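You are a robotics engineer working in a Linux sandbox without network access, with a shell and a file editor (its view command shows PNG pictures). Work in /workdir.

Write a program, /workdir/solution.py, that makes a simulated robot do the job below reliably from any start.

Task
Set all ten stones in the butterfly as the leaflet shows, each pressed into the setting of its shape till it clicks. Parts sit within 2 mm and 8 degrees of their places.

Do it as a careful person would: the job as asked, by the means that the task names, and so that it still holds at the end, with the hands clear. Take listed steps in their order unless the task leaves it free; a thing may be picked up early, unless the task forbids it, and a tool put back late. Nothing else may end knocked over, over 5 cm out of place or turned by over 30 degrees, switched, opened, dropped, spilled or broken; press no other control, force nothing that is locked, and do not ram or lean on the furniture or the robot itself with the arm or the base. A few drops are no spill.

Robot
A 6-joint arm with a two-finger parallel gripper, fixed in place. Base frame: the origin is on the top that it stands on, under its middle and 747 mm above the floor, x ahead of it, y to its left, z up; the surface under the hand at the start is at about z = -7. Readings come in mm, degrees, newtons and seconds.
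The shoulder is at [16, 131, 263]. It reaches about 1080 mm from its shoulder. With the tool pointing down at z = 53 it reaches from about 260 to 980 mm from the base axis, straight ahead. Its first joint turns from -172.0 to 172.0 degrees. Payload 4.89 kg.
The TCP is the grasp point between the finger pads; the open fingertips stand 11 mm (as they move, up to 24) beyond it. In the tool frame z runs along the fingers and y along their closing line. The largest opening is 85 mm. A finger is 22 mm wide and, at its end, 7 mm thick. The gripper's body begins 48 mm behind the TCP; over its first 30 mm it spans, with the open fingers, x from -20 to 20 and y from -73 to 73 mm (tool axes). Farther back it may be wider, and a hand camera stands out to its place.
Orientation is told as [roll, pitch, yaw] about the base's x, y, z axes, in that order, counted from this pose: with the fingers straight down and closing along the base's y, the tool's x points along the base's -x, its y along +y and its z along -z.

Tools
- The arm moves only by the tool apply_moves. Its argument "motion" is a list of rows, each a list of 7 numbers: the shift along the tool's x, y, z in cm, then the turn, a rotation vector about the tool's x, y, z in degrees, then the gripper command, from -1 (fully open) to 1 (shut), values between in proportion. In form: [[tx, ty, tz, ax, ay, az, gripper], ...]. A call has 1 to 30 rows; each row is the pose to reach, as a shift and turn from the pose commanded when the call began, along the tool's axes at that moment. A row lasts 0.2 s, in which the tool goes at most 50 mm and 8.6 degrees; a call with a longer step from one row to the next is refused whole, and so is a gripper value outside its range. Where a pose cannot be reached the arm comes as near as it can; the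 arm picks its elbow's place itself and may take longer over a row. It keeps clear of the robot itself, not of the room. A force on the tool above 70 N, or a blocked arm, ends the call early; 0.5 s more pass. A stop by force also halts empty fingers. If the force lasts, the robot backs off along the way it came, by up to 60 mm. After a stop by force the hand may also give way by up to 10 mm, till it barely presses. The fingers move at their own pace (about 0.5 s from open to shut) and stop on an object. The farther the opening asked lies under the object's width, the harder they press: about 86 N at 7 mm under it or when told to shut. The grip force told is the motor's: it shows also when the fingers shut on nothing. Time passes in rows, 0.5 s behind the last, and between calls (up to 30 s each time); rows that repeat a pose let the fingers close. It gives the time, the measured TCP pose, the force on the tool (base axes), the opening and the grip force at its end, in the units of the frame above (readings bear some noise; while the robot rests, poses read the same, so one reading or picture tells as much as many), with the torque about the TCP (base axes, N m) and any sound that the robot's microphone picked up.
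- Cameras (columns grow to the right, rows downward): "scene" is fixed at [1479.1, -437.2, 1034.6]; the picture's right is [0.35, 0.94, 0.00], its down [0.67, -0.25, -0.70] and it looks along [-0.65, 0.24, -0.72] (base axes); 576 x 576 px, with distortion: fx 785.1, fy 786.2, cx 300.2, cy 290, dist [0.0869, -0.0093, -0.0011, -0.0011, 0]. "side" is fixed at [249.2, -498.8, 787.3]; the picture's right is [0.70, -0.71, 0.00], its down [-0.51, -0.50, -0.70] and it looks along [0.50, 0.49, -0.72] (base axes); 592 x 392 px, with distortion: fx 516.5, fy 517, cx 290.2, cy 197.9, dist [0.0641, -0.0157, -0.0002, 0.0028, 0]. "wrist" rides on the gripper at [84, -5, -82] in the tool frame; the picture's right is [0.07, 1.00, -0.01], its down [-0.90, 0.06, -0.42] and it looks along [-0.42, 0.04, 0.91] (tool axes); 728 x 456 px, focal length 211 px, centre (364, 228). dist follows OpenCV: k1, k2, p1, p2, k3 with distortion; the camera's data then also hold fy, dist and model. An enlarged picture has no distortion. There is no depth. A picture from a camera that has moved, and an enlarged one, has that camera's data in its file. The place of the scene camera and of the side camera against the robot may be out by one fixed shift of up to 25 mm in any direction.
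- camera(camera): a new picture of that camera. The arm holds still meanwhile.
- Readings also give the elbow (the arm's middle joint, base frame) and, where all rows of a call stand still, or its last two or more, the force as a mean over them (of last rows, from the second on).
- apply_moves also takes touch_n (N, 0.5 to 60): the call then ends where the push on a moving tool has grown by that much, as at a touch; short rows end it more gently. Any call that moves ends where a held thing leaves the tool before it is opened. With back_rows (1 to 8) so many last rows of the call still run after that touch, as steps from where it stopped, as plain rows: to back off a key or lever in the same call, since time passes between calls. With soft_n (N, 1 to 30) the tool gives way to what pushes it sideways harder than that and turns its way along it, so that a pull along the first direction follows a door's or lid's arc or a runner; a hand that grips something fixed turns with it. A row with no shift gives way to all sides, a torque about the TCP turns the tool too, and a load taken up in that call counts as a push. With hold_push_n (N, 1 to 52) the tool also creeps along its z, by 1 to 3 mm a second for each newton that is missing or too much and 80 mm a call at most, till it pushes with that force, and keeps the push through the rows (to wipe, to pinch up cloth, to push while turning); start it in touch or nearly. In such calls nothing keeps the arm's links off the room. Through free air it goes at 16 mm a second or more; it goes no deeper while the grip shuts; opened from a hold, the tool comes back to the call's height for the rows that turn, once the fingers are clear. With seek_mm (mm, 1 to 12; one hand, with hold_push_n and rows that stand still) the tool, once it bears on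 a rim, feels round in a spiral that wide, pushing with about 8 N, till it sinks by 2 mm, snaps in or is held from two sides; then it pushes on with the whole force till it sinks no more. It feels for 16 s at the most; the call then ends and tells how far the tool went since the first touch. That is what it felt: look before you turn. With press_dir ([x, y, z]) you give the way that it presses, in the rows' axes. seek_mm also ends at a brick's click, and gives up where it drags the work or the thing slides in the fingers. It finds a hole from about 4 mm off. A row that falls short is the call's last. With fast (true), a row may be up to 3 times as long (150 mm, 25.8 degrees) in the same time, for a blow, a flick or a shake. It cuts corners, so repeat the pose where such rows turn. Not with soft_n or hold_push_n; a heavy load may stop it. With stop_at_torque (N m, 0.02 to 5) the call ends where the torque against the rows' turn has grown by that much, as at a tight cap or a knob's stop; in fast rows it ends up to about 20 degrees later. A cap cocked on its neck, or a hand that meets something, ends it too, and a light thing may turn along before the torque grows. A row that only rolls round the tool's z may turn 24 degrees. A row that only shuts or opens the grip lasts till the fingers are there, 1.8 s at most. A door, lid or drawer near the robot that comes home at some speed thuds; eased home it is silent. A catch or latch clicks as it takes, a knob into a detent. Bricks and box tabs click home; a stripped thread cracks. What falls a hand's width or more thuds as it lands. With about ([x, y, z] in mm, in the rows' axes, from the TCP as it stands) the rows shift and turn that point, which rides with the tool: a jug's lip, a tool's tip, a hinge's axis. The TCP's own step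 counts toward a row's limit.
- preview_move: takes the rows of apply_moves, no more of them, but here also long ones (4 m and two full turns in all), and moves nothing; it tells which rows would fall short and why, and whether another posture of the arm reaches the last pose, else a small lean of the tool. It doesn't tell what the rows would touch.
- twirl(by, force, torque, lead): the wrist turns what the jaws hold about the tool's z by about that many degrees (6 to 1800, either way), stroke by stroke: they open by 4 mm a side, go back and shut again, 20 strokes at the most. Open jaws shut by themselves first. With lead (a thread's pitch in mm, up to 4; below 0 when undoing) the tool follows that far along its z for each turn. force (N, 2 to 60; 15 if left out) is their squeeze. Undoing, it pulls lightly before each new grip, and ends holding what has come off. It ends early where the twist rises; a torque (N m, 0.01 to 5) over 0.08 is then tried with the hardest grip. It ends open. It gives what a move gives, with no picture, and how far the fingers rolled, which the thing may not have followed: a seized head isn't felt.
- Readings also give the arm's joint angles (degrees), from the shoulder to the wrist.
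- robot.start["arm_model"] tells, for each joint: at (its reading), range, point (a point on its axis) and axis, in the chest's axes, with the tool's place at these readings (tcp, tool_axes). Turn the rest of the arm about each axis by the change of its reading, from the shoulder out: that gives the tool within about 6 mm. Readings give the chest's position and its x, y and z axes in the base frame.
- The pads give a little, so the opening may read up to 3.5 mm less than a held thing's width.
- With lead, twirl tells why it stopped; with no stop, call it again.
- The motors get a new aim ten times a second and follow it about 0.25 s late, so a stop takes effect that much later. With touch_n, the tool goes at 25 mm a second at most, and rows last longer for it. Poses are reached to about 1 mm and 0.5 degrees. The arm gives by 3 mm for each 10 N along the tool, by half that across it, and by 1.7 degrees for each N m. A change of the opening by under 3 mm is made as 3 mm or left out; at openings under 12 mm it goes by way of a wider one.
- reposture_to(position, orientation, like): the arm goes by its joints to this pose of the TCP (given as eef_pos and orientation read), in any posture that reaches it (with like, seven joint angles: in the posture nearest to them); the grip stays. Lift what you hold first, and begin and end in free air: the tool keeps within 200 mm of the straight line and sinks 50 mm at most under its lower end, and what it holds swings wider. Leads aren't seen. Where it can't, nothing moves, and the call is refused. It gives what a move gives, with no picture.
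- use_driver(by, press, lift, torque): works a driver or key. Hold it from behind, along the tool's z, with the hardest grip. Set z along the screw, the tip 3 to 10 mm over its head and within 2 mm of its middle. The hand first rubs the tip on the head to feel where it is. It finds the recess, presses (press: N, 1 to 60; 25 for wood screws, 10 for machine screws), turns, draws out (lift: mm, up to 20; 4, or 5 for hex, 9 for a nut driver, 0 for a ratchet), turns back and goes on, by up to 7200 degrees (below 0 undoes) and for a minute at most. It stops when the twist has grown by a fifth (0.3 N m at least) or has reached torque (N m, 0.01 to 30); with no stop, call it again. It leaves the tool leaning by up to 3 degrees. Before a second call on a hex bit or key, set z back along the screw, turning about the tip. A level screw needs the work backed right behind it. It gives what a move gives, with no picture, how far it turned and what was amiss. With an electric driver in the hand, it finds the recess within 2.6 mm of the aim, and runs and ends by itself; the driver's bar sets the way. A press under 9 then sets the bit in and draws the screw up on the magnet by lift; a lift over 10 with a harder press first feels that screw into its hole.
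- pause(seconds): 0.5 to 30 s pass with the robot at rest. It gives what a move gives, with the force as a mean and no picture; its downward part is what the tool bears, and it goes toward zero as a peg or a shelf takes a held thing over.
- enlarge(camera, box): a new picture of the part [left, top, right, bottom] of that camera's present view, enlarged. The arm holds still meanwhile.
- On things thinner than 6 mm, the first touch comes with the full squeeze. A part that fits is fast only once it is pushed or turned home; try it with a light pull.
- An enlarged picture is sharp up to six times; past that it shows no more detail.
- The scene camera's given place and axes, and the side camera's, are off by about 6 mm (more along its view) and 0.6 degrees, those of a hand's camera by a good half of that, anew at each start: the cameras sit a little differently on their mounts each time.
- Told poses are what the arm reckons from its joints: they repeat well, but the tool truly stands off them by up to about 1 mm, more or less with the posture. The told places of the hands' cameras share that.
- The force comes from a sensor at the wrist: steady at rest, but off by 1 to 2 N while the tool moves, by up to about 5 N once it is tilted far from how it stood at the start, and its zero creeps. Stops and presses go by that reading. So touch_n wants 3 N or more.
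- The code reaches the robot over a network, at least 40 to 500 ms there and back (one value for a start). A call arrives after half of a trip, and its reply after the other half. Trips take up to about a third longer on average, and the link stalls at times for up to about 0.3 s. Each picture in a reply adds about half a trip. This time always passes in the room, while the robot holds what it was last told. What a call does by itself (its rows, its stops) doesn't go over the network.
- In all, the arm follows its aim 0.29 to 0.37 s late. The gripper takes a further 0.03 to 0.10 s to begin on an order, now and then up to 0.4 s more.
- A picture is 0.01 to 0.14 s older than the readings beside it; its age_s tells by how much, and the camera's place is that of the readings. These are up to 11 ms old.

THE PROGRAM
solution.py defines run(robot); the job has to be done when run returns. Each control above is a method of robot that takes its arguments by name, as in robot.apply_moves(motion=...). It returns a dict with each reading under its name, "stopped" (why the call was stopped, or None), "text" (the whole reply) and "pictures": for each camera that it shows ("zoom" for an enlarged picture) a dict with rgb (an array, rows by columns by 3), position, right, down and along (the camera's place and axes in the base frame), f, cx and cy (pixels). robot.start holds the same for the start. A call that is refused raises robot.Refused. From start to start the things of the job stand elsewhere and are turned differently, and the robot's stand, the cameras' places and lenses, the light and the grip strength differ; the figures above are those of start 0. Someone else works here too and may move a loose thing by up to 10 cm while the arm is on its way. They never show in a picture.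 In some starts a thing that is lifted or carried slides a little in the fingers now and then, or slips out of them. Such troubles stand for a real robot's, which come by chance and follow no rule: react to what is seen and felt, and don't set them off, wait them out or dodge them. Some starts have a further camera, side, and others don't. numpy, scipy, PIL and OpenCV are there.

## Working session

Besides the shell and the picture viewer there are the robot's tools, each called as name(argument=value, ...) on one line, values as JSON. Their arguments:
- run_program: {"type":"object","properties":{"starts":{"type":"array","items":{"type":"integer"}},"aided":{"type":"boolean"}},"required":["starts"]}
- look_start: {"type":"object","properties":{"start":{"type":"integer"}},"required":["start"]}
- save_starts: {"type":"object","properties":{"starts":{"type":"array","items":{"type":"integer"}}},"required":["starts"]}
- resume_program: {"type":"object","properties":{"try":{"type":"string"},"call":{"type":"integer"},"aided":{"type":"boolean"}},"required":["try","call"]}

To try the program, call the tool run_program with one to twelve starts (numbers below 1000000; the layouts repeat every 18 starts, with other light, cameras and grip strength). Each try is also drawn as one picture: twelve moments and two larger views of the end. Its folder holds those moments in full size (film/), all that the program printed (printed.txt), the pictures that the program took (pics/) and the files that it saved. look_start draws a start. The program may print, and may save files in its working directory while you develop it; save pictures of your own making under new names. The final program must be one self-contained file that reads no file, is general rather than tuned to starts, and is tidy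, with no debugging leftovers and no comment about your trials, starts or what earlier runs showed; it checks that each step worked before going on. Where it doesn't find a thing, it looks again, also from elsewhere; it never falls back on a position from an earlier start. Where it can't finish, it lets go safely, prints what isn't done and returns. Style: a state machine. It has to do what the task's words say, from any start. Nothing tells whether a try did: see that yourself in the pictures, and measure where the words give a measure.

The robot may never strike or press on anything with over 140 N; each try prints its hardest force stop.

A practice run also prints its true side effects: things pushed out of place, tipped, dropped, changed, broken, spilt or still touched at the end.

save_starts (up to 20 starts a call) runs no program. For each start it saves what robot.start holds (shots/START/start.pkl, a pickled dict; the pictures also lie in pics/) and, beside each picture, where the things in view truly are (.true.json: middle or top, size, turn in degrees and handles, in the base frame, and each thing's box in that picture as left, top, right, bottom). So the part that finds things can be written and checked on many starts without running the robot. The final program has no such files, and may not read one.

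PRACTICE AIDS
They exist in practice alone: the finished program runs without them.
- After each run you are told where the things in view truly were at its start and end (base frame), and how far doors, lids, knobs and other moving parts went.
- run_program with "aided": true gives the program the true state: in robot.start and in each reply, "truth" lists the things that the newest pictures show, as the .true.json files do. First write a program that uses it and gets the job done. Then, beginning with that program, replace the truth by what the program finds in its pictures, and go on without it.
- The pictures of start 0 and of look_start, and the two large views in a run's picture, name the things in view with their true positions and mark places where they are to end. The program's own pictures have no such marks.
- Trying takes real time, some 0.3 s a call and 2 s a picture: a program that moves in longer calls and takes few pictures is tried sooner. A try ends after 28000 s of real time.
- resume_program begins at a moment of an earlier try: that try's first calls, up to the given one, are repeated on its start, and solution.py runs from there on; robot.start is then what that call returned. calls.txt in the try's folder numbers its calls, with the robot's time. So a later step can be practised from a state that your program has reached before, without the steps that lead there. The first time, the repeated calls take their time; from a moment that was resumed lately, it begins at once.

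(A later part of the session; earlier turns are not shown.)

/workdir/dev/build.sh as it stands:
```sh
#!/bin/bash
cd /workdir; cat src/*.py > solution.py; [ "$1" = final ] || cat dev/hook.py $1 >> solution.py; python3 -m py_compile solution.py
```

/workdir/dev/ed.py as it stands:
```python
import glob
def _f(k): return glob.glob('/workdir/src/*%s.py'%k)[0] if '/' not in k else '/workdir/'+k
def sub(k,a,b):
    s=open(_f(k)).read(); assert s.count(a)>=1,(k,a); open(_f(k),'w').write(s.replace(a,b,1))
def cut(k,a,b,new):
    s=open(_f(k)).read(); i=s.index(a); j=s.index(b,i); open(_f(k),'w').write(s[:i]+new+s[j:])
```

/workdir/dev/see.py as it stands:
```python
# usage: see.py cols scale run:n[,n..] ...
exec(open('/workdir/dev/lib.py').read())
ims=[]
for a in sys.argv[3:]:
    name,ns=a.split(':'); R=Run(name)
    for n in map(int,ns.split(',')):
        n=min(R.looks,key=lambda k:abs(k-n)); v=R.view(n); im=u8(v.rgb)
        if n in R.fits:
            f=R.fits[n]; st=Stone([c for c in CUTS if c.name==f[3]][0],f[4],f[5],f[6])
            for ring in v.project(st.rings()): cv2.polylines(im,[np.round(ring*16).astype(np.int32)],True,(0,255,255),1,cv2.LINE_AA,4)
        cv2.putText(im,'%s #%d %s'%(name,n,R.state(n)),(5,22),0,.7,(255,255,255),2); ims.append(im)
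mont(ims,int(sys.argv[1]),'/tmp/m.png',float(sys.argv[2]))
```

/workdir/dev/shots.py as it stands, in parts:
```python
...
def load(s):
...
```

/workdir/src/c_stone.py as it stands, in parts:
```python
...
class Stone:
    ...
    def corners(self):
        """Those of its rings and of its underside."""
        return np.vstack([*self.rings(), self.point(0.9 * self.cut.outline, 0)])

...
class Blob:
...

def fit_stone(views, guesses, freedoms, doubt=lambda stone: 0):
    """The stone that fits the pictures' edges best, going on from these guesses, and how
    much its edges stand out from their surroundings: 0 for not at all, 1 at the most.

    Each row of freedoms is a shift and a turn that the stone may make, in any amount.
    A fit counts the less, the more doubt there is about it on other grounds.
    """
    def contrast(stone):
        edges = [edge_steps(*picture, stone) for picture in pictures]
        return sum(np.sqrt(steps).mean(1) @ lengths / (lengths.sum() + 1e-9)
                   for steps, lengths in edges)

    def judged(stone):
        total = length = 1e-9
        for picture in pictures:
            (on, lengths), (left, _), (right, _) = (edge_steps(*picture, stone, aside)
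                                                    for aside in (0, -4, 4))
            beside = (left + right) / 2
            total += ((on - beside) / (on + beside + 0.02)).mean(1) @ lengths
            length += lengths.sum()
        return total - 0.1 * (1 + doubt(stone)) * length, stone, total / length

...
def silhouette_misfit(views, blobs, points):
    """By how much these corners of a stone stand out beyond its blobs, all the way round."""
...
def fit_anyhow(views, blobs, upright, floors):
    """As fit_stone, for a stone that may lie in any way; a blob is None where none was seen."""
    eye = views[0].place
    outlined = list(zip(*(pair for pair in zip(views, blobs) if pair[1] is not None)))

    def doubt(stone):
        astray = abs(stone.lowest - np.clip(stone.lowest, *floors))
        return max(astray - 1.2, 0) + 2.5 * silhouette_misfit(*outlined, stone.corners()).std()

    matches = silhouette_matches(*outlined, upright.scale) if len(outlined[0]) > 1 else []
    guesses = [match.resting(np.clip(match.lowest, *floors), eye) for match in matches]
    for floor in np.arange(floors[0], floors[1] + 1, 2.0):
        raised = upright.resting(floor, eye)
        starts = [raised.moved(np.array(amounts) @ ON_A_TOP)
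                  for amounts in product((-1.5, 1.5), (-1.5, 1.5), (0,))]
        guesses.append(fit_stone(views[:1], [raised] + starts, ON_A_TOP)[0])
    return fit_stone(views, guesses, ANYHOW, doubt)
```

```bash
cd /workdir && cat > /tmp/t2.py <<'EOF'
import pickle,numpy as np,itertools
D=pickle.load(open('/workdir/dev/cands.pkl','rb')); print(len(D))
def ok(c,name,cen,T):
    t,y=T if isinstance(T,tuple) else (T,None)
    return abs(c[0]-t)<8 and np.hypot(*(c[2]-cen)[:2])<4.2 and not(name=='drop' and y is not None and abs((y-c[1]+180)%360-180)>20)
def ev(k,base,p,mode,v=False):
    bad=[]
    for l,name,cen,T,L in D:
        if not L: continue
        def sc(c):
            m=c[6]; a=c[5]-2.5*m.std(); mm=m.std() if mode==0 else np.abs(m-np.median(m)).mean()*1.25
            return (c[3]-0.1*(base+a+k*mm))*(c[4]/L[-1][0][4])**p if mode<2 else (c[3]-0.1*(base+a))*(c[4]/L[-1][0][4])**p/(mm+0.15)**(k/4)
        b=max(L[-1],key=sc)
        if not ok(b,name,cen,T):
            bad.append(l)
            if v:
                r=[c for c in L[-1] if ok(c,name,cen,T)]
                f=lambda c:'tilt %.0f sh %.2f len %.0f astray %.1f mis %.2f'%(c[0],c[3],c[4],c[5]-2.5*c[6].std(),c[6].std())
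                print(l[:48],'|',f(b),'|',f(max(r,key=sc)) if r else 'none')
    return len(bad)
for mode in (0,1,2):
  for p in (0,0.5,1):
    for base in (0,1): print(mode,p,base,[ev(k,base,p,mode) for k in (0,1.5,2.5,4,6,9)])
ev(2.5,1,1,0,True)
EOF
python3 /tmp/t2.py
```

```text
161
0 0 0 [13, 9, 9, 11, 15, 25]
0 0 1 [13, 9, 9, 11, 15, 25]
0 0.5 0 [12, 9, 9, 18, 25, 35]
0 0.5 1 [12, 9, 13, 18, 27, 37]
0 1 0 [13, 8, 14, 20, 27, 42]
0 1 1 [12, 9, 16, 21, 32, 48]
1 0 0 [13, 10, 8, 9, 9, 10]
1 0 1 [13, 10, 8, 9, 9, 10]
1 0.5 0 [12, 9, 8, 11, 17, 24]
1 0.5 1 [12, 10, 8, 11, 18, 28]
1 1 0 [13, 8, 8, 12, 20, 32]
1 1 1 [12, 10, 9, 17, 22, 39]
2 0 0 [13, 10, 8, 9, 9, 9]
2 0 1 [13, 12, 11, 10, 9, 9]
2 0.5 0 [12, 8, 7, 7, 6, 7]
2 0.5 1 [12, 10, 10, 8, 7, 7]
2 1 0 [13, 9, 7, 7, 6, 7]
2 1 1 [12, 10, 10, 8, 7, 7]
/021_start13  444 drop    z  5.6 tilt 180 -> 166 | tilt 167 sh 0.28 len 2267 astray 0.0 mis 0.81 | tilt 172 sh 0.24 len 2155 astray 0.5 mis 0.98
/021_start13  456 drop    z  5.6 tilt   0 -> 118 | tilt 118 sh 0.05 len 2813 astray 0.0 mis 0.98 | none
s/021_start8  360 long    z 20.9 tilt   0 -> 153 | tilt 153 sh 0.20 len 2514 astray 3.2 mis 2.98 | tilt 1 sh 0.35 len 4977 astray 0.0 mis 3.58
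s/021_start8  384 oval    z 23.9 tilt   0 -> 179 | tilt 180 sh 0.51 len 2378 astray 0.8 mis 2.10 | tilt 0 sh 0.47 len 4746 astray 0.0 mis 2.10
s/021_start8  408 drop    z 27.9 tilt   5 -> 172 | tilt 172 sh 0.34 len 2221 astray 0.0 mis 2.39 | tilt 6 sh 0.29 len 4119 astray 0.0 mis 2.39
s/022_start6  537 square  z  7.9 tilt  90 -> 156 | tilt 156 sh 0.27 len 1865 astray 0.0 mis 1.13 | tilt 84 sh 0.19 len 2006 astray 0.0 mis 1.32
024_start124  256 oval    z 21.7 tilt   0 -> 179 | tilt 179 sh 0.53 len 2192 astray 2.4 mis 2.74 | tilt 1 sh 0.45 len 4383 astray 0.0 mis 2.73
025_start109  216 long    z 25.4 tilt  33 -> 147 | tilt 148 sh 0.30 len 2926 astray 0.0 mis 2.53 | tilt 33 sh 0.46 len 4315 astray 0.0 mis 2.94
025_start109  542 oval    z 23.4 tilt   0 -> 178 | tilt 179 sh 0.51 len 2049 astray 0.3 mis 2.05 | tilt 0 sh 0.48 len 4111 astray 0.0 mis 1.99
025_start109  700 oval    z 27.4 tilt  16 -> 164 | tilt 164 sh 0.51 len 2153 astray 0.0 mis 1.98 | tilt 15 sh 0.53 len 4067 astray 0.0 mis 1.99
025_start112  575 oval    z 27.9 tilt  14 -> 164 | tilt 164 sh 0.43 len 2257 astray 0.0 mis 2.14 | tilt 14 sh 0.52 len 4292 astray 0.0 mis 2.26
025_start112  971 drop    z 24.9 tilt 180 -> 170 | tilt 170 sh 0.35 len 2000 astray 0.0 mis 2.76 | tilt 174 sh 0.38 len 1990 astray 0.0 mis 2.91
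032_start111 1134 drop    z 20.9 tilt  90 ->  89 | tilt 90 sh 0.28 len 1875 astray 0.0 mis 0.99 | tilt 85 sh 0.12 len 2077 astray 0.0 mis 0.40
032_start111 1172 drop    z 20.9 tilt  90 -> 105 | tilt 105 sh 0.18 len 1871 astray 0.0 mis 0.69 | tilt 86 sh 0.18 len 1589 astray 0.0 mis 2.43
032_start114 1486 square  z  7.6 tilt  90 -> 173 | tilt 174 sh 0.39 len 1680 astray 0.4 mis 1.29 | tilt 83 sh 0.26 len 1873 astray 0.0 mis 1.30
032_start114 1600 square  z  7.6 tilt  90 -> 175 | tilt 175 sh 0.42 len 1657 astray 0.3 mis 1.20 | tilt 93 sh 0.39 len 1808 astray 0.0 mis 1.53
```

```bash
cd /workdir && cat >> /tmp/t2.py <<'EOF'
print('---')
for a0 in (1.5,2,3,5):
    o=[]
    for e in (1,1.5,2):
        n=0
        for l,name,cen,T,L in D:
            if L:
                b=max(L[-1],key=lambda c:c[3]*c[4]*np.exp(-(c[5]-2.5*c[6].std())/a0)/(c[6].std()+.15)**e); n+=not ok(b,name,cen,T)
                if (a0,e)==(3,1.5) and not ok(b,name,cen,T): print(l[:44],round(b[0]))
        o.append(n)
    print(a0,o)
EOF
python3 /tmp/t2.py | sed -n '/^---/,$p'
```

```text
---
1.5 [7, 7, 7]
2 [7, 7, 7]
/021_start13  444 drop    z  5.6 tilt 180 -> 167
/021_start13  456 drop    z  5.6 tilt   0 -> 118
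s/022_start6  537 square  z  7.9 tilt  90 -> 156
025_start112  971 drop    z 24.9 tilt 180 -> 170
032_start111 1172 drop    z 20.9 tilt  90 -> 82
032_start114 1486 square  z  7.6 tilt  90 -> 101
032_start114 1600 square  z  7.6 tilt  90 -> 175
3 [7, 7, 8]
5 [7, 8, 8]
```

```bash
cd /workdir && cat > /tmp/e4.py <<'EOF'
exec(open('/workdir/dev/ed.py').read())
sub('stone','doubt=lambda stone: 0):','weight=lambda stone: 1):')
sub('stone',"    A fit counts the less, the more doubt there is about it on other grounds.\n","    The weight of a fit tells how likely it is on other grounds.\n")
sub('stone',"return total - 0.1 * (1 + doubt(stone)) * length, stone, total / length","return max(total, 0) * weight(stone), stone, total / length")
cut('stone',"    def doubt(stone):","    matches = silhouette_m","""    def weight(stone):
        astray = max(abs(stone.lowest - np.clip(stone.lowest, *floors)) - 1.2, 0)
        misfit = silhouette_misfit(*outlined, stone.corners()).std()
        return np.exp(-astray / 2) / (misfit + 0.15) ** 1.5

""")
sub('stone',"ANYHOW, doubt)","ANYHOW, weight)")
EOF
python3 /tmp/e4.py; dev/build.sh; export OMP_NUM_THREADS=1 OPENBLAS_NUM_THREADS=1; timeout 400 python3 dev/t_pose.py 10 40 long,oval | cut -c1-100 | tail -12; rm -rf /tmp/src_bak2; cp -r src /tmp/src_bak2; df -h /workdir | tail -1
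```

```text
7 cases
025_start109  216 long    z 25.4 tilt  33 ->  32  d 0.8 sharp 0.46 (up 0.05) 13s 
025_start109  700 oval    z 27.4 tilt  16 ->  15  d 0.4 sharp 0.53 (up 0.18) 13s 
025_start112  575 oval    z 27.9 tilt  14 ->  13  d 0.5 sharp 0.52 (up 0.22) 13s 
032_start111  432 oval    z 23.9 tilt  12 ->  11  d 0.4 sharp 0.57 (up 0.18) 12s 
032_start113  185 long    z 22.9 tilt  12 ->  11  d 0.1 sharp 0.55 (up 0.30) 11s 
032_start114  225 long    z 28.6 tilt  12 ->  11  d 0.3 sharp 0.54 (up 0.32) 11s 
032_start114  717 oval    z 27.6 tilt  12 ->  11  d 0.4 sharp 0.47 (up 0.20) 12s 

/dev/vda        252G  7.9G   74G  10% /
```

run_program(starts=[200,201,202,203,204,205,206,207,208], aided=false)

```text
start 200: the program ran to its end; ended at 1585 s after 1243 calls; force stops 0; side effects: none; picture: runs/033_start200/film.png
truly, at the start (base frame, mm): butterfly plaque middle [658.0, 191.0, 7.0], turned 28.0 degrees; long stone middle [473.0, 7.0, 4.0], turned -30.0 degrees; hexagon stone middle [920.0, 160.0, 4.0], turned 142.0 degrees; oval stone middle [831.0, 266.0, 4.0], turned -37.0 degrees; oval stone middle [584.0, 35.0, 4.0], turned -117.0 degrees; drop stone middle [841.0, 206.0, 4.0], turned -80.0 degrees; drop stone middle [882.0, 3.0, 4.0], turned -59.0 degrees; round stone middle [619.0, -16.0, 4.0], turned -127.0 degrees; round stone middle [545.0, 15.0, 4.0], turned 174.0 degrees; square stone middle [694.0, 30.0, 4.0], turned -18.0 degrees; square stone middle [811.0, -11.0, 4.0], turned -156.0 degrees; candle cup middle [375.0, 136.0, 19.0], turned 50.0 degrees; candle cup middle [412.0, 181.0, 19.0], turned 50.0 degrees; heart figure middle [327.0, 176.0, 30.0], turned 50.0 degrees; clover figure middle [364.0, 221.0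, 31.0], turned 50.0 degrees; toadstool figure middle [402.0, 266.0, 30.0], turned 50.0 degrees
truly, at the end (base frame, mm): butterfly plaque middle [659.0, 191.0, 7.0], turned 28.0 degrees; long stone middle [662.0, 184.0, 20.0], turned 28.0 degrees; hexagon stone middle [644.0, 218.0, 20.0], turned 149.0 degrees; oval stone middle [685.0, 225.0, 20.0], turned 27.0 degrees; oval stone middle [615.0, 188.0, 20.0], turned -152.0 degrees; drop stone middle [642.0, 152.0, 20.0], turned 28.0 degrees; drop stone middle [700.0, 182.0, 20.0], turned 28.0 degrees; round stone middle [575.0, 198.0, 20.0], turned -88.0 degrees; round stone middle [296.0, -11.0, 5.0], turned -144.0 degrees; square stone middle [694.0, 30.0, 4.0], turned -18.0 degrees; square stone middle [811.0, -11.0, 4.0], turned -156.0 degrees; candle cup middle [375.0, 136.0, 19.0], turned 50.0 degrees; heart figure middle [327.0, 176.0, 30.0], turned 50.0 degrees; candle cup middle [412.0, 181.0, 19.0], turned 50.0 degrees; clover figure middle [364.0, 221.0, 31.0], turned 50.0 degrees; number two middle [280.0, 216.0, 34.0], turned 50.0 degrees
Setback: stopped in row 8: the held thing left the tool; the commanded pose is now the measured one
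Setback: the hand fell short
Setback: the hand fell short
Setback: the hand fell short
Setback: the hand fell short
Setback: the hand fell short
Setback: the hand fell short
Setback: the hand fell short
Setback: the hand fell short
Setback: the hand fell short
Setback: the hand fell short
Not done: the round stone at (73, 47) on the plaque.
Not done: the square stone at (-65, -52) on the plaque.
Not done: the square stone at (65, -52) on the plaque.

start 201: the program ran to its end; ended at 612 s after 431 calls; force stops 0; side effects: none; picture: runs/033_start201/film.png
truly, at the start (base frame, mm): butterfly plaque middle [-17.0, 646.0, 1.0], turned -1.0 degrees; long stone middle [148.0, 457.0, -2.0], turned 36.0 degrees; hexagon stone middle [73.0, 779.0, -2.0], turned -124.0 degrees; oval stone middle [14.0, 766.0, -2.0], turned 46.0 degrees; oval stone middle [83.0, 418.0, -2.0], turned 170.0 degrees; drop stone middle [8.0, 910.0, -2.0], turned -54.0 degrees; drop stone middle [28.0, 435.0, -2.0], turned -154.0 degrees; round stone middle [82.0, 864.0, -2.0], turned 15.0 degrees; round stone middle [15.0, 516.0, -2.0], turned -137.0 degrees; square stone middle [122.0, 741.0, -2.0], turned 22.0 degrees; square stone middle [-18.0, 873.0, -2.0], turned 86.0 degrees; toadstool figure middle [-68.0, 368.0, 25.0], turned 86.0 degrees; leaflet middle [-237.0, 779.0, 121.0], turned 87.0 degrees; pen pot middle [179.0, 945.0, 40.0], turned -88.0 degrees; fish figure middle [-133.0, 372.0, 22.0], turned 86.0 degrees; candle cup middle [-7.0, 302.0, 13.0], turned 86.0 degrees
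truly, at the end (base frame, mm): butterfly plaque middle [-17.0, 646.0, 1.0], turned -1.0 degrees; long stone middle [-17.0, 638.0, 13.0], turned -1.0 degrees; hexagon stone middle [-16.0, 676.0, 13.0], turned -121.0 degrees; oval stone middle [-55.0, 664.0, 13.0], turned 179.0 degrees; oval stone middle [23.0, 663.0, 13.0], turned 179.0 degrees; drop stone middle [15.0, 618.0, 13.0], turned -2.0 degrees; drop stone middle [-50.0, 620.0, 13.0], turned -1.0 degrees; round stone middle [54.0, 689.0, 13.0], turned 43.0 degrees; round stone middle [-85.0, 692.0, 13.0], turned -136.0 degrees; square stone middle [-80.0, 597.0, 13.0], turned 89.0 degrees; square stone middle [44.0, 595.0, 13.0], turned 88.0 degrees; toadstool figure middle [-68.0, 368.0, 25.0], turned 86.0 degrees; leaflet middle [-237.0, 779.0, 121.0], turned 87.0 degrees; fish figure middle [-133.0, 372.0, 22.0], turned 86.0 degrees; clover figure middle [-72.0, 307.0, 26.0], turned 86.0 degrees; candle cup middle [-7.0, 302.0, 13.0], turned 86.0 degrees

start 202: the program ran to its end; ended at 569 s after 459 calls; force stops 0; side effects: none; picture: runs/033_start202/film.png
truly, at the start (base frame, mm): butterfly plaque middle [666.0, 141.0, 1.0], turned -12.0 degrees; long stone middle [414.0, -35.0, -2.0], turned 141.0 degrees; hexagon stone middle [924.0, -49.0, -2.0], turned -162.0 degrees; oval stone middle [846.0, 186.0, -2.0], turned -147.0 degrees; oval stone middle [732.0, -79.0, -2.0], turned -88.0 degrees; drop stone middle [678.0, -66.0, -2.0], turned -150.0 degrees; drop stone middle [616.0, 7.0, -2.0], turned -30.0 degrees; round stone middle [420.0, 312.0, -2.0], turned -168.0 degrees; round stone middle [491.0, 215.0, -2.0], turned -10.0 degrees; square stone middle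 [522.0, -5.0, -2.0], turned 45.0 degrees; square stone middle [875.0, 87.0, -2.0], turned 5.0 degrees; lab beaker middle [422.0, 96.0, 38.0], turned 70.0 degrees; toadstool figure middle [320.0, 116.0, 26.0], turned -1.0 degrees; fish figure middle [321.0, 185.0, 23.0], turned -1.0 degrees; clover figure middle [255.0, 117.0, 27.0], turned -1.0 degrees; candle cup middle [254.0, 48.0, 14.0], turned -1.0 degrees
truly, at the end (base frame, mm): butterfly plaque middle [666.0, 141.0, 1.0], turned -12.0 degrees; long stone middle [664.0, 133.0, 15.0], turned 168.0 degrees; hexagon stone middle [673.0, 175.0, 15.0], turned -133.0 degrees; oval stone middle [627.0, 170.0, 15.0], turned -12.0 degrees; oval stone middle [713.0, 152.0, 15.0], turned 167.0 degrees; drop stone middle [695.0, 104.0, 15.0], turned -12.0 degrees; drop stone middle [624.0, 119.0, 15.0], turned -13.0 degrees; round stone middle [753.0, 174.0, 15.0], turned 167.0 degrees; round stone middle [600.0, 207.0, 15.0], turned 7.0 degrees; square stone middle [722.0, 72.0, 15.0], turned 168.0 degrees; square stone middle [586.0, 101.0, 15.0], turned -13.0 degrees; leaflet middle [701.0, 387.0, 128.0], turned -10.0 degrees; lab beaker middle [422.0, 96.0, 38.0], turned 70.0 degrees; fish figure middle [321.0, 185.0, 23.0], turned -1.0 degrees; toadstool figure middle [320.0, 116.0, 26.0], turned -1.0 degrees; candle middle [295.0, 250.0, 38.0], turned -1.0 degrees

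start 203: the program ran to its end; ended at 823 s after 517 calls; force stops 0; side effects: none; picture: runs/033_start203/film.png
truly, at the start (base frame, mm): butterfly plaque middle [689.0, -28.0, 9.0], turned 167.0 degrees; long stone middle [608.0, -208.0, 5.0], turned -163.0 degrees; hexagon stone middle [474.0, -76.0, 5.0], turned 8.0 degrees; oval stone middle [845.0, -239.0, 5.0], turned 143.0 degrees; oval stone middle [576.0, 80.0, 5.0], turned 88.0 degrees; drop stone middle [513.0, -88.0, 5.0], turned -24.0 degrees; drop stone middle [718.0, -219.0, 5.0], turned 28.0 degrees; round stone middle [537.0, -121.0, 5.0], turned -100.0 degrees; round stone middle [451.0, 113.0, 5.0], turned -75.0 degrees; square stone middle [478.0, -141.0, 5.0], turned -52.0 degrees; square stone middle [954.0, 148.0, 5.0], turned 132.0 degrees; pen pot middle [334.0, -216.0, 48.0], turned -44.0 degrees; candle cup middle [311.0, -21.0, 20.0], turned 17.0 degrees; candle cup middle [367.0, -4.0, 20.0], turned 17.0 degrees; heart figure middle [293.0, 38.0, 30.0], turned 17.0 degrees; clover figure middle [349.0, 55.0, 31.0], turned 17.0 degrees
truly, at the end (base frame, mm): butterfly plaque middle [689.0, -28.0, 9.0], turned 167.0 degrees; long stone middle [691.0, -20.0, 21.0], turned 167.0 degrees; hexagon stone middle [682.0, -58.0, 21.0], turned -13.0 degrees; oval stone middle [645.0, -37.0, 21.0], turned 167.0 degrees; oval stone middle [724.0, -55.0, 21.0], turned 167.0 degrees; drop stone middle [663.0, 7.0, 21.0], turned 167.0 degrees; drop stone middle [728.0, -9.0, 21.0], turned 166.0 degrees; round stone middle [608.0, -56.0, 21.0], turned -106.0 degrees; round stone middle [749.0, -90.0, 21.0], turned -146.0 degrees; square stone middle [763.0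, 8.0, 21.0], turned 76.0 degrees; square stone middle [638.0, 37.0, 21.0], turned 166.0 degrees; leaflet middle [660.0, 259.0, 127.0], turned 4.0 degrees; toadstool figure middle [404.0, 72.0, 31.0], turned 17.0 degrees; lab beaker middle [940.0, -80.0, 46.0], turned 47.0 degrees; candle cup middle [367.0, -4.0, 20.0], turned 17.0 degrees; fish figure middle [386.0, 131.0, 28.0], turned 17.0 degrees

start 204: the program ran to its end; ended at 164 s after 131 calls; force stops 0; side effects: none; picture: runs/033_start204/film.png
truly, at the start (base frame, mm): butterfly plaque middle [670.0, 75.0, 8.0], turned 14.0 degrees; long stone middle [457.0, 206.0, 4.0], turned -54.0 degrees; hexagon stone middle [563.0, -62.0, 4.0], turned -99.0 degrees; oval stone middle [452.0, 136.0, 4.0], turned 11.0 degrees; oval stone middle [429.0, -11.0, 4.0], turned 72.0 degrees; drop stone middle [845.0, -84.0, 4.0], turned -12.0 degrees; drop stone middle [857.0, -6.0, 4.0], turned -161.0 degrees; round stone middle [864.0, 145.0, 4.0], turned -52.0 degrees; round stone middle [878.0, 50.0, 4.0], turned 130.0 degrees; square stone middle [944.0, -2.0, 4.0], turned 23.0 degrees; square stone middle [401.0, -97.0, 4.0], turned -124.0 degrees; toadstool figure middle [364.0, 105.0, 31.0], turned 7.0 degrees; fish figure middle [355.0, 171.0, 28.0], turned 7.0 degrees; clover figure middle [301.0, 97.0, 32.0], turned 7.0 degrees; candle cup middle [310.0, 31.0, 19.0], turned 7.0 degrees; star figure middle [293.0, 163.0, 34.0], turned 7.0 degrees
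truly, at the end (base frame, mm): butterfly plaque middle [670.0, 75.0, 8.0], turned 14.0 degrees; long stone middle [457.0, 206.0, 4.0], turned -54.0 degrees; hexagon stone middle [563.0, -62.0, 4.0], turned -99.0 degrees; oval stone middle [452.0, 136.0, 4.0], turned 11.0 degrees; oval stone middle [429.0, -11.0, 4.0], turned 72.0 degrees; drop stone middle [845.0, -84.0, 4.0], turned -12.0 degrees; drop stone middle [857.0, -6.0, 4.0], turned -161.0 degrees; round stone middle [864.0, 145.0, 4.0], turned -52.0 degrees; round stone middle [878.0, 50.0, 4.0], turned 130.0 degrees; square stone middle [944.0, -2.0, 4.0], turned 23.0 degrees; square stone middle [401.0, -97.0, 4.0], turned -124.0 degrees; toadstool figure middle [364.0, 105.0, 31.0], turned 7.0 degrees; fish figure middle [355.0, 171.0, 28.0], turned 7.0 degrees; clover figure middle [301.0, 97.0, 32.0], turned 7.0 degrees; leaflet middle [639.0, 383.0, 136.0], turned -1.0 degrees; candle cup middle [310.0, 31.0, 19.0], turned 7.0 degrees
Setback: the plaque is not where it was
Setback: the plaque is not where it was
Setback: the plaque is not where it was
Setback: the plaque is not where it was
Setback: the plaque is not where it was
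Setback: the plaque is not where it was
Setback: the plaque is not where it was
Setback: the plaque is not where it was
Setback: the plaque is not where it was
Setback: the plaque is not where it was
Not done: the long stone at (0, -8) on the plaque.
Not done: the hexagon stone at (0, 32) on the plaque.
Not done: the oval stone at (-41, 19) on the plaque.
Not done: the oval stone at (41, 19) on the plaque.
Not done: the drop stone at (-34, -28) on the plaque.
Not done: the drop stone at (34, -28) on the plaque.
Not done: the round stone at (-73, 47) on the plaque.
Not done: the round stone at (73, 47) on the plaque.
Not done: the square stone at (-65, -52) on the plaque.
Not done: the square stone at (65, -52) on the plaque.

start 205: the program ran to its end; ended at 601 s after 438 calls; force stops 0; side effects: none; picture: runs/033_start205/film.png
truly, at the start (base frame, mm): butterfly plaque middle [649.0, 143.0, 3.0], turned 175.0 degrees; long stone middle [543.0, -3.0, 0.0], turned 123.0 degrees; hexagon stone middle [687.0, 0.0, 0.0], turned 120.0 degrees; oval stone middle [470.0, 55.0, 0.0], turned -98.0 degrees; oval stone middle [809.0, 89.0, 0.0], turned 82.0 degrees; drop stone middle [358.0, 22.0, 0.0], turned 17.0 degrees; drop stone middle [581.0, -75.0, 0.0], turned -10.0 degrees; round stone middle [873.0, 77.0, 0.0], turned 61.0 degrees; round stone middle [343.0, 173.0, 0.0], turned -173.0 degrees; square stone middle [798.0, -60.0, 0.0], turned 37.0 degrees; square stone middle [448.0, -21.0, 0.0], turned 21.0 degrees; leaflet middle [557.0, 387.0, 117.0], turned -5.0 degrees; fish figure middle [276.0, 209.0, 23.0], turned -4.0 degrees; candle middle [254.0, 271.0, 37.0], turned -4.0 degrees; lab beaker middle [257.0, 384.0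, 40.0], turned 18.0 degrees; toadstool figure middle [272.0, 146.0, 26.0], turned -4.0 degrees
truly, at the end (base frame, mm): butterfly plaque middle [650.0, 143.0, 3.0], turned 174.0 degrees; long stone middle [651.0, 152.0, 17.0], turned 174.0 degrees; hexagon stone middle [647.0, 109.0, 17.0], turned 115.0 degrees; oval stone middle [605.0, 128.0, 17.0], turned 174.0 degrees; oval stone middle [692.0, 119.0, 17.0], turned 174.0 degrees; drop stone middle [617.0, 177.0, 17.0], turned 174.0 degrees; drop stone middle [689.0, 169.0, 17.0], turned 174.0 degrees; round stone middle [723.0, 86.0, 17.0], turned 61.0 degrees; round stone middle [567.0, 101.0, 17.0], turned 42.0 degrees; square stone middle [587.0, 206.0, 17.0], turned 85.0 degrees; square stone middle [725.0, 192.0, 17.0], turned 84.0 degrees; leaflet middle [557.0, 387.0, 117.0], turned -5.0 degrees; fish figure middle [276.0, 209.0, 23.0], turned -4.0 degrees; toadstool figure middle [272.0, 146.0, 26.0], turned -4.0 degrees; candle middle [254.0, 271.0, 37.0], turned -4.0 degrees; star figure middle [216.0, 213.0, 28.0], turned -4.0 degrees

start 206: the program ran to its end; ended at 587 s after 443 calls; force stops 0; side effects: none; picture: runs/033_start206/film.png
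truly, at the start (base frame, mm): butterfly plaque middle [650.0, 94.0, 4.0], turned 8.0 degrees; long stone middle [610.0, -119.0, 1.0], turned -11.0 degrees; hexagon stone middle [868.0, 30.0, 1.0], turned 20.0 degrees; oval stone middle [439.0, -61.0, 1.0], turned 32.0 degrees; oval stone middle [859.0, -42.0, 1.0], turned 100.0 degrees; drop stone middle [634.0, -72.0, 1.0], turned -58.0 degrees; drop stone middle [480.0, 92.0, 1.0], turned -140.0 degrees; round stone middle [783.0, -49.0, 1.0], turned -112.0 degrees; round stone middle [896.0, 3.0, 1.0], turned 160.0 degrees; square stone middle [806.0, 43.0, 1.0], turned -2.0 degrees; square stone middle [575.0, -60.0, 1.0], turned 84.0 degrees; resin bottle middle [300.0, -176.0, 44.0], turned -12.0 degrees; toadstool figure middle [306.0, 98.0, 28.0], turned 3.0 degrees; candle cup middle [248.0, 30.0, 16.0], turned 3.0 degrees; clover figure middle [245.0, 95.0, 29.0], turned 3.0 degrees; fish figure middle [302.0, 163.0, 25.0], turned 3.0 degrees
truly, at the end (base frame, mm): butterfly plaque middle [649.0, 94.0, 4.0], turned 8.0 degrees; long stone middle [650.0, 86.0, 18.0], turned 8.0 degrees; hexagon stone middle [645.0, 127.0, 18.0], turned 126.0 degrees; oval stone middle [605.0, 108.0, 18.0], turned 8.0 degrees; oval stone middle [688.0, 119.0, 18.0], turned -172.0 degrees; drop stone middle [619.0, 61.0, 18.0], turned 8.0 degrees; drop stone middle [688.0, 71.0, 18.0], turned 8.0 degrees; round stone middle [568.0, 131.0, 18.0], turned -108.0 degrees; round stone middle [717.0, 152.0, 18.0], turned 143.0 degrees; square stone middle [723.0, 50.0, 18.0], turned 8.0 degrees; square stone middle [591.0, 32.0, 18.0], turned 98.0 degrees; leaflet middle [717.0, 329.0, 120.0], turned 0.0 degrees; lab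 beaker middle [389.0, 263.0, 41.0], turned -152.0 degrees; toadstool figure middle [306.0, 98.0, 28.0], turned 3.0 degrees; fish figure middle [302.0, 163.0, 25.0], turned 3.0 degrees

start 207: the program ran to its end; ended at 1746 s after 1085 calls; force stops 0; side effects: none; picture: runs/033_start207/film.png
truly, at the start (base frame, mm): butterfly plaque middle [632.0, 137.0, 11.0], turned 10.0 degrees; long stone middle [887.0, 69.0, 7.0], turned 65.0 degrees; hexagon stone middle [816.0, -39.0, 7.0], turned -81.0 degrees; oval stone middle [699.0, -57.0, 7.0], turned -172.0 degrees; oval stone middle [905.0, 251.0, 7.0], turned -125.0 degrees; drop stone middle [456.0, -80.0, 7.0], turned 127.0 degrees; drop stone middle [637.0, -27.0, 7.0], turned 40.0 degrees; round stone middle [383.0, -112.0, 7.0], turned 157.0 degrees; round stone middle [789.0, -7.0, 7.0], turned -99.0 degrees; square stone middle [494.0, 89.0, 7.0], turned 18.0 degrees; square stone middle [380.0, 56.0, 7.0], turned 61.0 degrees
truly, at the end (base frame, mm): butterfly plaque middle [632.0, 137.0, 11.0], turned 10.0 degrees; long stone middle [633.0, 129.0, 25.0], turned 9.0 degrees; hexagon stone middle [626.0, 171.0, 25.0], turned 10.0 degrees; oval stone middle [585.0, 150.0, 25.0], turned -170.0 degrees; oval stone middle [672.0, 164.0, 25.0], turned -171.0 degrees; drop stone middle [673.0, 114.0, 25.0], turned 9.0 degrees; drop stone middle [601.0, 102.0, 25.0], turned 9.0 degrees; round stone middle [700.0, 200.0, 25.0], turned 144.0 degrees; round stone middle [546.0, 174.0, 25.0], turned -106.0 degrees; square stone middle [572.0, 71.0, 25.0], turned 10.0 degrees; square stone middle [331.0, 39.0, 7.0], turned 63.0 degrees; toadstool figure middle [293.0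, 161.0, 35.0], turned 2.0 degrees; candle cup middle [232.0, 91.0, 23.0], turned 2.0 degrees; clover figure middle [230.0, 159.0, 36.0], turned 2.0 degrees; resin bottle middle [391.0, 187.0, 50.0], turned -16.0 degrees; candle cup middle [169.0, 89.0, 23.0], turned 2.0 degrees
Setback: the square stone is not where it was
Setback: the fingers do not get down to the stone
Setback: the fingers do not get down to the stone
Setback: the fingers do not get down to the stone
Setback: the fingers do not get down to the stone
Setback: the fingers do not get down to the stone
Setback: the fingers do not get down to the stone
Setback: the fingers do not get down to the stone
Setback: the fingers do not get down to the stone
Setback: the fingers do not get down to the stone
Not done: the square stone at (65, -52) on the plaque.

start 208: the program ran to its end; ended at 703 s after 493 calls; force stops 0; side effects: none; picture: runs/033_start208/film.png
truly, at the start (base frame, mm): butterfly plaque middle [606.0, 108.0, 8.0], turned -20.0 degrees; long stone middle [808.0, -96.0, 4.0], turned -28.0 degrees; hexagon stone middle [798.0, -25.0, 4.0], turned 76.0 degrees; oval stone middle [343.0, -95.0, 4.0], turned -40.0 degrees; oval stone middle [818.0, -153.0, 4.0], turned -8.0 degrees; drop stone middle [705.0, -51.0, 4.0], turned -44.0 degrees; drop stone middle [454.0, -183.0, 4.0], turned 149.0 degrees; round stone middle [513.0, -118.0, 4.0], turned 173.0 degrees; round stone middle [410.0, -42.0, 4.0], turned 2.0 degrees; square stone middle [372.0, 47.0, 4.0], turned -166.0 degrees; square stone middle [905.0, 29.0, 4.0], turned -93.0 degrees; lab beaker middle [319.0, -260.0, 44.0], turned 35.0 degrees; toadstool figure middle [301.0, 56.0, 30.0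], turned 1.0 degrees; candle cup middle [242.0, -9.0, 19.0], turned 1.0 degrees; clover figure middle [241.0, 55.0, 31.0], turned 1.0 degrees; fish figure middle [299.0, 120.0, 27.0], turned 1.0 degrees
truly, at the end (base frame, mm): butterfly plaque middle [607.0, 108.0, 8.0], turned -20.0 degrees; long stone middle [604.0, 100.0, 22.0], turned -20.0 degrees; hexagon stone middle [619.0, 140.0, 22.0], turned 99.0 degrees; oval stone middle [573.0, 142.0, 22.0], turned -20.0 degrees; oval stone middle [655.0, 112.0, 22.0], turned -20.0 degrees; drop stone middle [562.0, 92.0, 22.0], turned -20.0 degrees; drop stone middle [631.0, 67.0, 22.0], turned -20.0 degrees; round stone middle [698.0, 128.0, 22.0], turned 160.0 degrees; round stone middle [551.0, 182.0, 22.0], turned 3.0 degrees; square stone middle [522.0, 80.0, 22.0], turned 70.0 degrees; square stone middle [653.0, 32.0, 22.0], turned -20.0 degrees; leaflet middle [687.0, 340.0, 122.0], turned -9.0 degrees; resin bottle middle [385.0, 236.0, 47.0], turned 74.0 degrees; toadstool figure middle [301.0, 56.0, 30.0], turned 1.0 degrees; fish figure middle [299.0, 120.0, 27.0], turned 1.0 degrees; candle middle [272.0, 180.0, 41.0], turned 1.0 degrees
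```

```bash
cd /workdir && python3 dev/rep.py 033 | grep -v "^  " | cut -c1-210; head -12 runs/033_start204/dev.txt | cut -c1-140; cat src/b_plaque.py | sed -n 36,138p
```

```text
033_start200 END real=1449 {'calibrate': 1, 'survey': 11, 'press': 7, 'press_top': 7, 'study': 11} snap@ 52 52 42 52 52 52 42 seeks 0 minclear 28
033_start201 END real=570 {'calibrate': 1, 'survey': 1, 'press': 10, 'press_top': 1, 'study': 1} snap@ 22 13 22 42 22 22 22 22 22 13 seeks 0 minclear 8
033_start202 END real=570 {'calibrate': 1, 'survey': 1, 'study': 4, 'press': 10} snap@ 13 5 13 13 13 13 13 13 13 13 seeks 0 minclear 22
033_start203 END real=746 {'calibrate': 1, 'survey': 1, 'press': 10, 'put_down': 1, 'study': 1, 'press_top': 6} snap@ 22 22 42 32 32 42 42 32 22 ? seeks 0 minclear 9
033_start204 END real=209 {'calibrate': 10} snap@  seeks 0 minclear 99
033_start205 END real=554 {'calibrate': 1, 'survey': 1, 'press': 10} snap@ 13 13 22 13 22 13 13 13 13 13 seeks 0 minclear 5
033_start206 END real=569 {'calibrate': 1, 'survey': 1, 'press': 10, 'press_top': 2, 'study': 2} snap@ 13 13 32 13 22 32 13 13 22 22 seeks 0 minclear 28
033_start207 END real=1411 {'calibrate': 1, 'survey': 10, 'press': 9, 'study': 1} snap@ 13 13 22 22 22 22 22 13 13 seeks 0 minclear 4
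033_start208 END real=641 {'calibrate': 1, 'survey': 1, 'press': 10, 'put_down': 1, 'study': 1, 'press_top': 1} snap@ 13 13 22 42 13 22 13 22 13 13 seeks 0 minclear 11
FIND_PLAQUE #0 t=0 real=0 long [522.1, 72.2, 251.6] -0.0 85.2
  plaque #7 [663.1, 74.9, 51.5] yaw 14.1 S 1.000 share 1.00 
CALIBRATE #7 t=10 real=18 long [705.2, 75.0, 349.8] -5.1 85.2
  plaque #13 [664.7, 74.7, 44.5] yaw 15.4 S 1.007 share 0.65 
  plaque #13 [664.6, 74.4, 44.2] yaw 15.4 S 1.007 share 0.15 
  !! calibrate Trouble('the plaque is not where it was')
RECOVER #13 t=16 real=23 long [564.5, 84.6, 259.7] -5.5 0.0
FIND_PLAQUE #13 t=16 real=23 long [564.5, 84.6, 259.7] -5.5 0.0
  plaque #20 [663.3, 74.9, 51.5] yaw 14.1 S 1.000 share 1.00 
CALIBRATE #20 t=26 real=40 long [705.9, 74.6, 349.8] -5.3 0.0
  plaque #26 [664.8, 74.9, 44.4] yaw 15.4 S 1.008 share 0.65 
  plaque #26 [664.9, 74.6, 44.0] yaw 15.4 S 1.008 share 0.14 

def wing_edges():
    """Points along the edges of the four wings, and their outward normals."""
    points, normals = [], []
    for knots in WINGS:
        run = np.r_[0, np.cumsum(np.linalg.norm(np.diff(knots, axis=0), axis=1))]
        curve, where = CubicSpline(run, knots), np.arange(0, run[-1], 2.0)
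        for side in ([1, 1], [-1, 1]):
            points.append(curve(where) * side)
            normals.append(unit(curve(where, 1))[:, ::-1] * [-1, 1] * side)
    return np.vstack(points), np.vstack(normals)


WING_POINTS, WING_NORMALS = wing_edges()


def spot_plaque(view, centre, reach, step, scale=1.0):
    """The best match to a bright butterfly on a dark board round centre, and its correlation."""
    image, points = view.from_above(centre, reach, step)
    seen = np.isfinite(image[..., 0]).astype(np.float32)
    light = np.nan_to_num(np.log((image[..., 0] + 20) / 120))
    board = [PLAQUE_HALF * [(1, 1), (-1, 1), (-1, -1), (1, -1)] * scale]
    gold = [mirrored((WINGS[0] + WINGS[1] + [(0, -31)])[::-1]) * scale,
            (polygon(12, 13, 13) + (0, 32)) * scale]
    best = (Plaque(centre, 0.0, scale), -1.0)
    for yaw in range(0, 360, 6):
        window = stencil([board[0] * 1.06], yaw, 160, step)
        pattern = window - stencil(board, yaw, 160, step) + stencil(gold, yaw, 160, step)
        count = np.maximum(slide(seen, window), 1)
        bright, mean = slide(seen, pattern) / count, slide(light, window) / count
        spread = np.maximum(slide(light ** 2, window) / count - mean ** 2, 0.01)
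        score = (slide(light, pattern) / count - mean * bright) / np.sqrt(
            spread * np.maximum(bright * (1 - bright), 0.1))
        score *= np.minimum(count / (0.8 * window.sum()), 1)
        peak = np.unravel_index(score.argmax(), score.shape)
        if score[peak] > best[1]:
            best = (Plaque(points[peak], float(yaw), scale), float(score[peak]))
    return best


def trace_wings(view, plaque, reach):
    """Seeks the step from gold to dark within reach of each point of the wings' edges.

    Gives the indices of those found, their pixels, the normals scaled so as to turn pixels
    into mm, and how many were in view.
    """
    pixels = view.project(plaque.point(WING_POINTS))
    along = view.project(plaque.point(WING_POINTS + WING_NORMALS[:, ::-1] * [1, -1])) - pixels
    across = unit(along[:, ::-1] * [1, -1])
    gain = ((view.project(plaque.point(WING_POINTS + WING_NORMALS)) - pixels) * across).sum(1)
    across, gain = across * np.sign(gain)[:, None], np.maximum(np.abs(gain), 1e-3)
    half = max(3.0, reach * view.detail(plaque.place))
    offsets = np.arange(-half, half + 0.01, 0.5)
    profile = sample(blur(view.rgb[..., 0], 0.7),
                     pixels[:, None] + across[:, None] * offsets[:, None])
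    inside = np.isfinite(profile).all(1) & ~view.hidden(plaque.point(WING_POINTS))
    profile = np.nan_to_num(profile)
    fall = -ndimage.gaussian_filter1d(profile, 1.5, order=1, mode="nearest")
    broad = -ndimage.gaussian_filter1d(np.log(profile + 20), 5, order=1, mode="nearest")
    near = np.abs(np.arange(len(offsets)) - broad.argmax(1)[:, None]) < 5
    peak = np.clip((fall * near).argmax(1), 1, len(offsets) - 2)
    before, top, after = (fall[np.arange(len(peak)), peak + k] for k in (-1, 0, 1))
    offset = offsets[peak] + 0.25 * np.clip(
        (after - before) / np.maximum(2 * top - before - after, 1e-6), -1, 1)
    found = np.flatnonzero(inside & (top > 1.5) & (broad.max(1) > 0.015)
                           & (peak > 1) & (peak < len(offsets) - 2))
    return (found, (pixels + across * offset[:, None])[found], (across / gain[:, None])[found],
            int(inside.sum()))


def wing_errors(views, traces, plaque):
    points = plaque.point(WING_POINTS)
    return np.concatenate([((view.project(points[found]) - pixels) * normals).sum(1)
                           for view, (found, pixels, normals, _) in zip(views, traces)])


def fit_plaque(views, plaque, reaches=(6, 3, 1.2, 0.8), calibrate=False):
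    """Fits the wings' edges; to calibrate, also the kit's size and the views' camera mount.

    Gives the plaque, and the share of the edges in view that fit closely.
    """
    doubts = np.array([20, 20, 3, 10] + [0.1, 2, 2, 0.3, 0.3, 0.3] * calibrate)
    level = views[0].told_axes[:2]

    def moved(x):
        if calibrate:
            for view in views:
                view.remount(np.r_[x[5:7] @ level, x[7:]])
        return Plaque(plaque.place + x[:3], plaque.yaw + x[3], plaque.scale + sum(x[4:5]))

    def misfit(x, traces, slack):
        errors = wing_errors(views, traces, moved(x))
        return np.r_[np.sign(errors) * slack * np.sqrt(np.log1p((errors / slack) ** 2)),
                     0.3 * x / doubts]

    x = np.zeros(len(doubts))
    for reach in reaches:
        traces = [trace_wings(view, moved(x), reach) for view in views]
        x = least_squares(misfit, x, args=(traces, reach / 5), x_scale=doubts, max_nfev=30).x
    close = (np.abs(wing_errors(views, traces, moved(x))) < reaches[-1] / 2).sum()
    return moved(x), close / max(sum(trace[3] for trace in traces), 60)
```

```bash
cd /workdir && python3 dev/see.py 3 0.7 033_start204:7,10,13,16,19,22
```

```text
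(no output)
```

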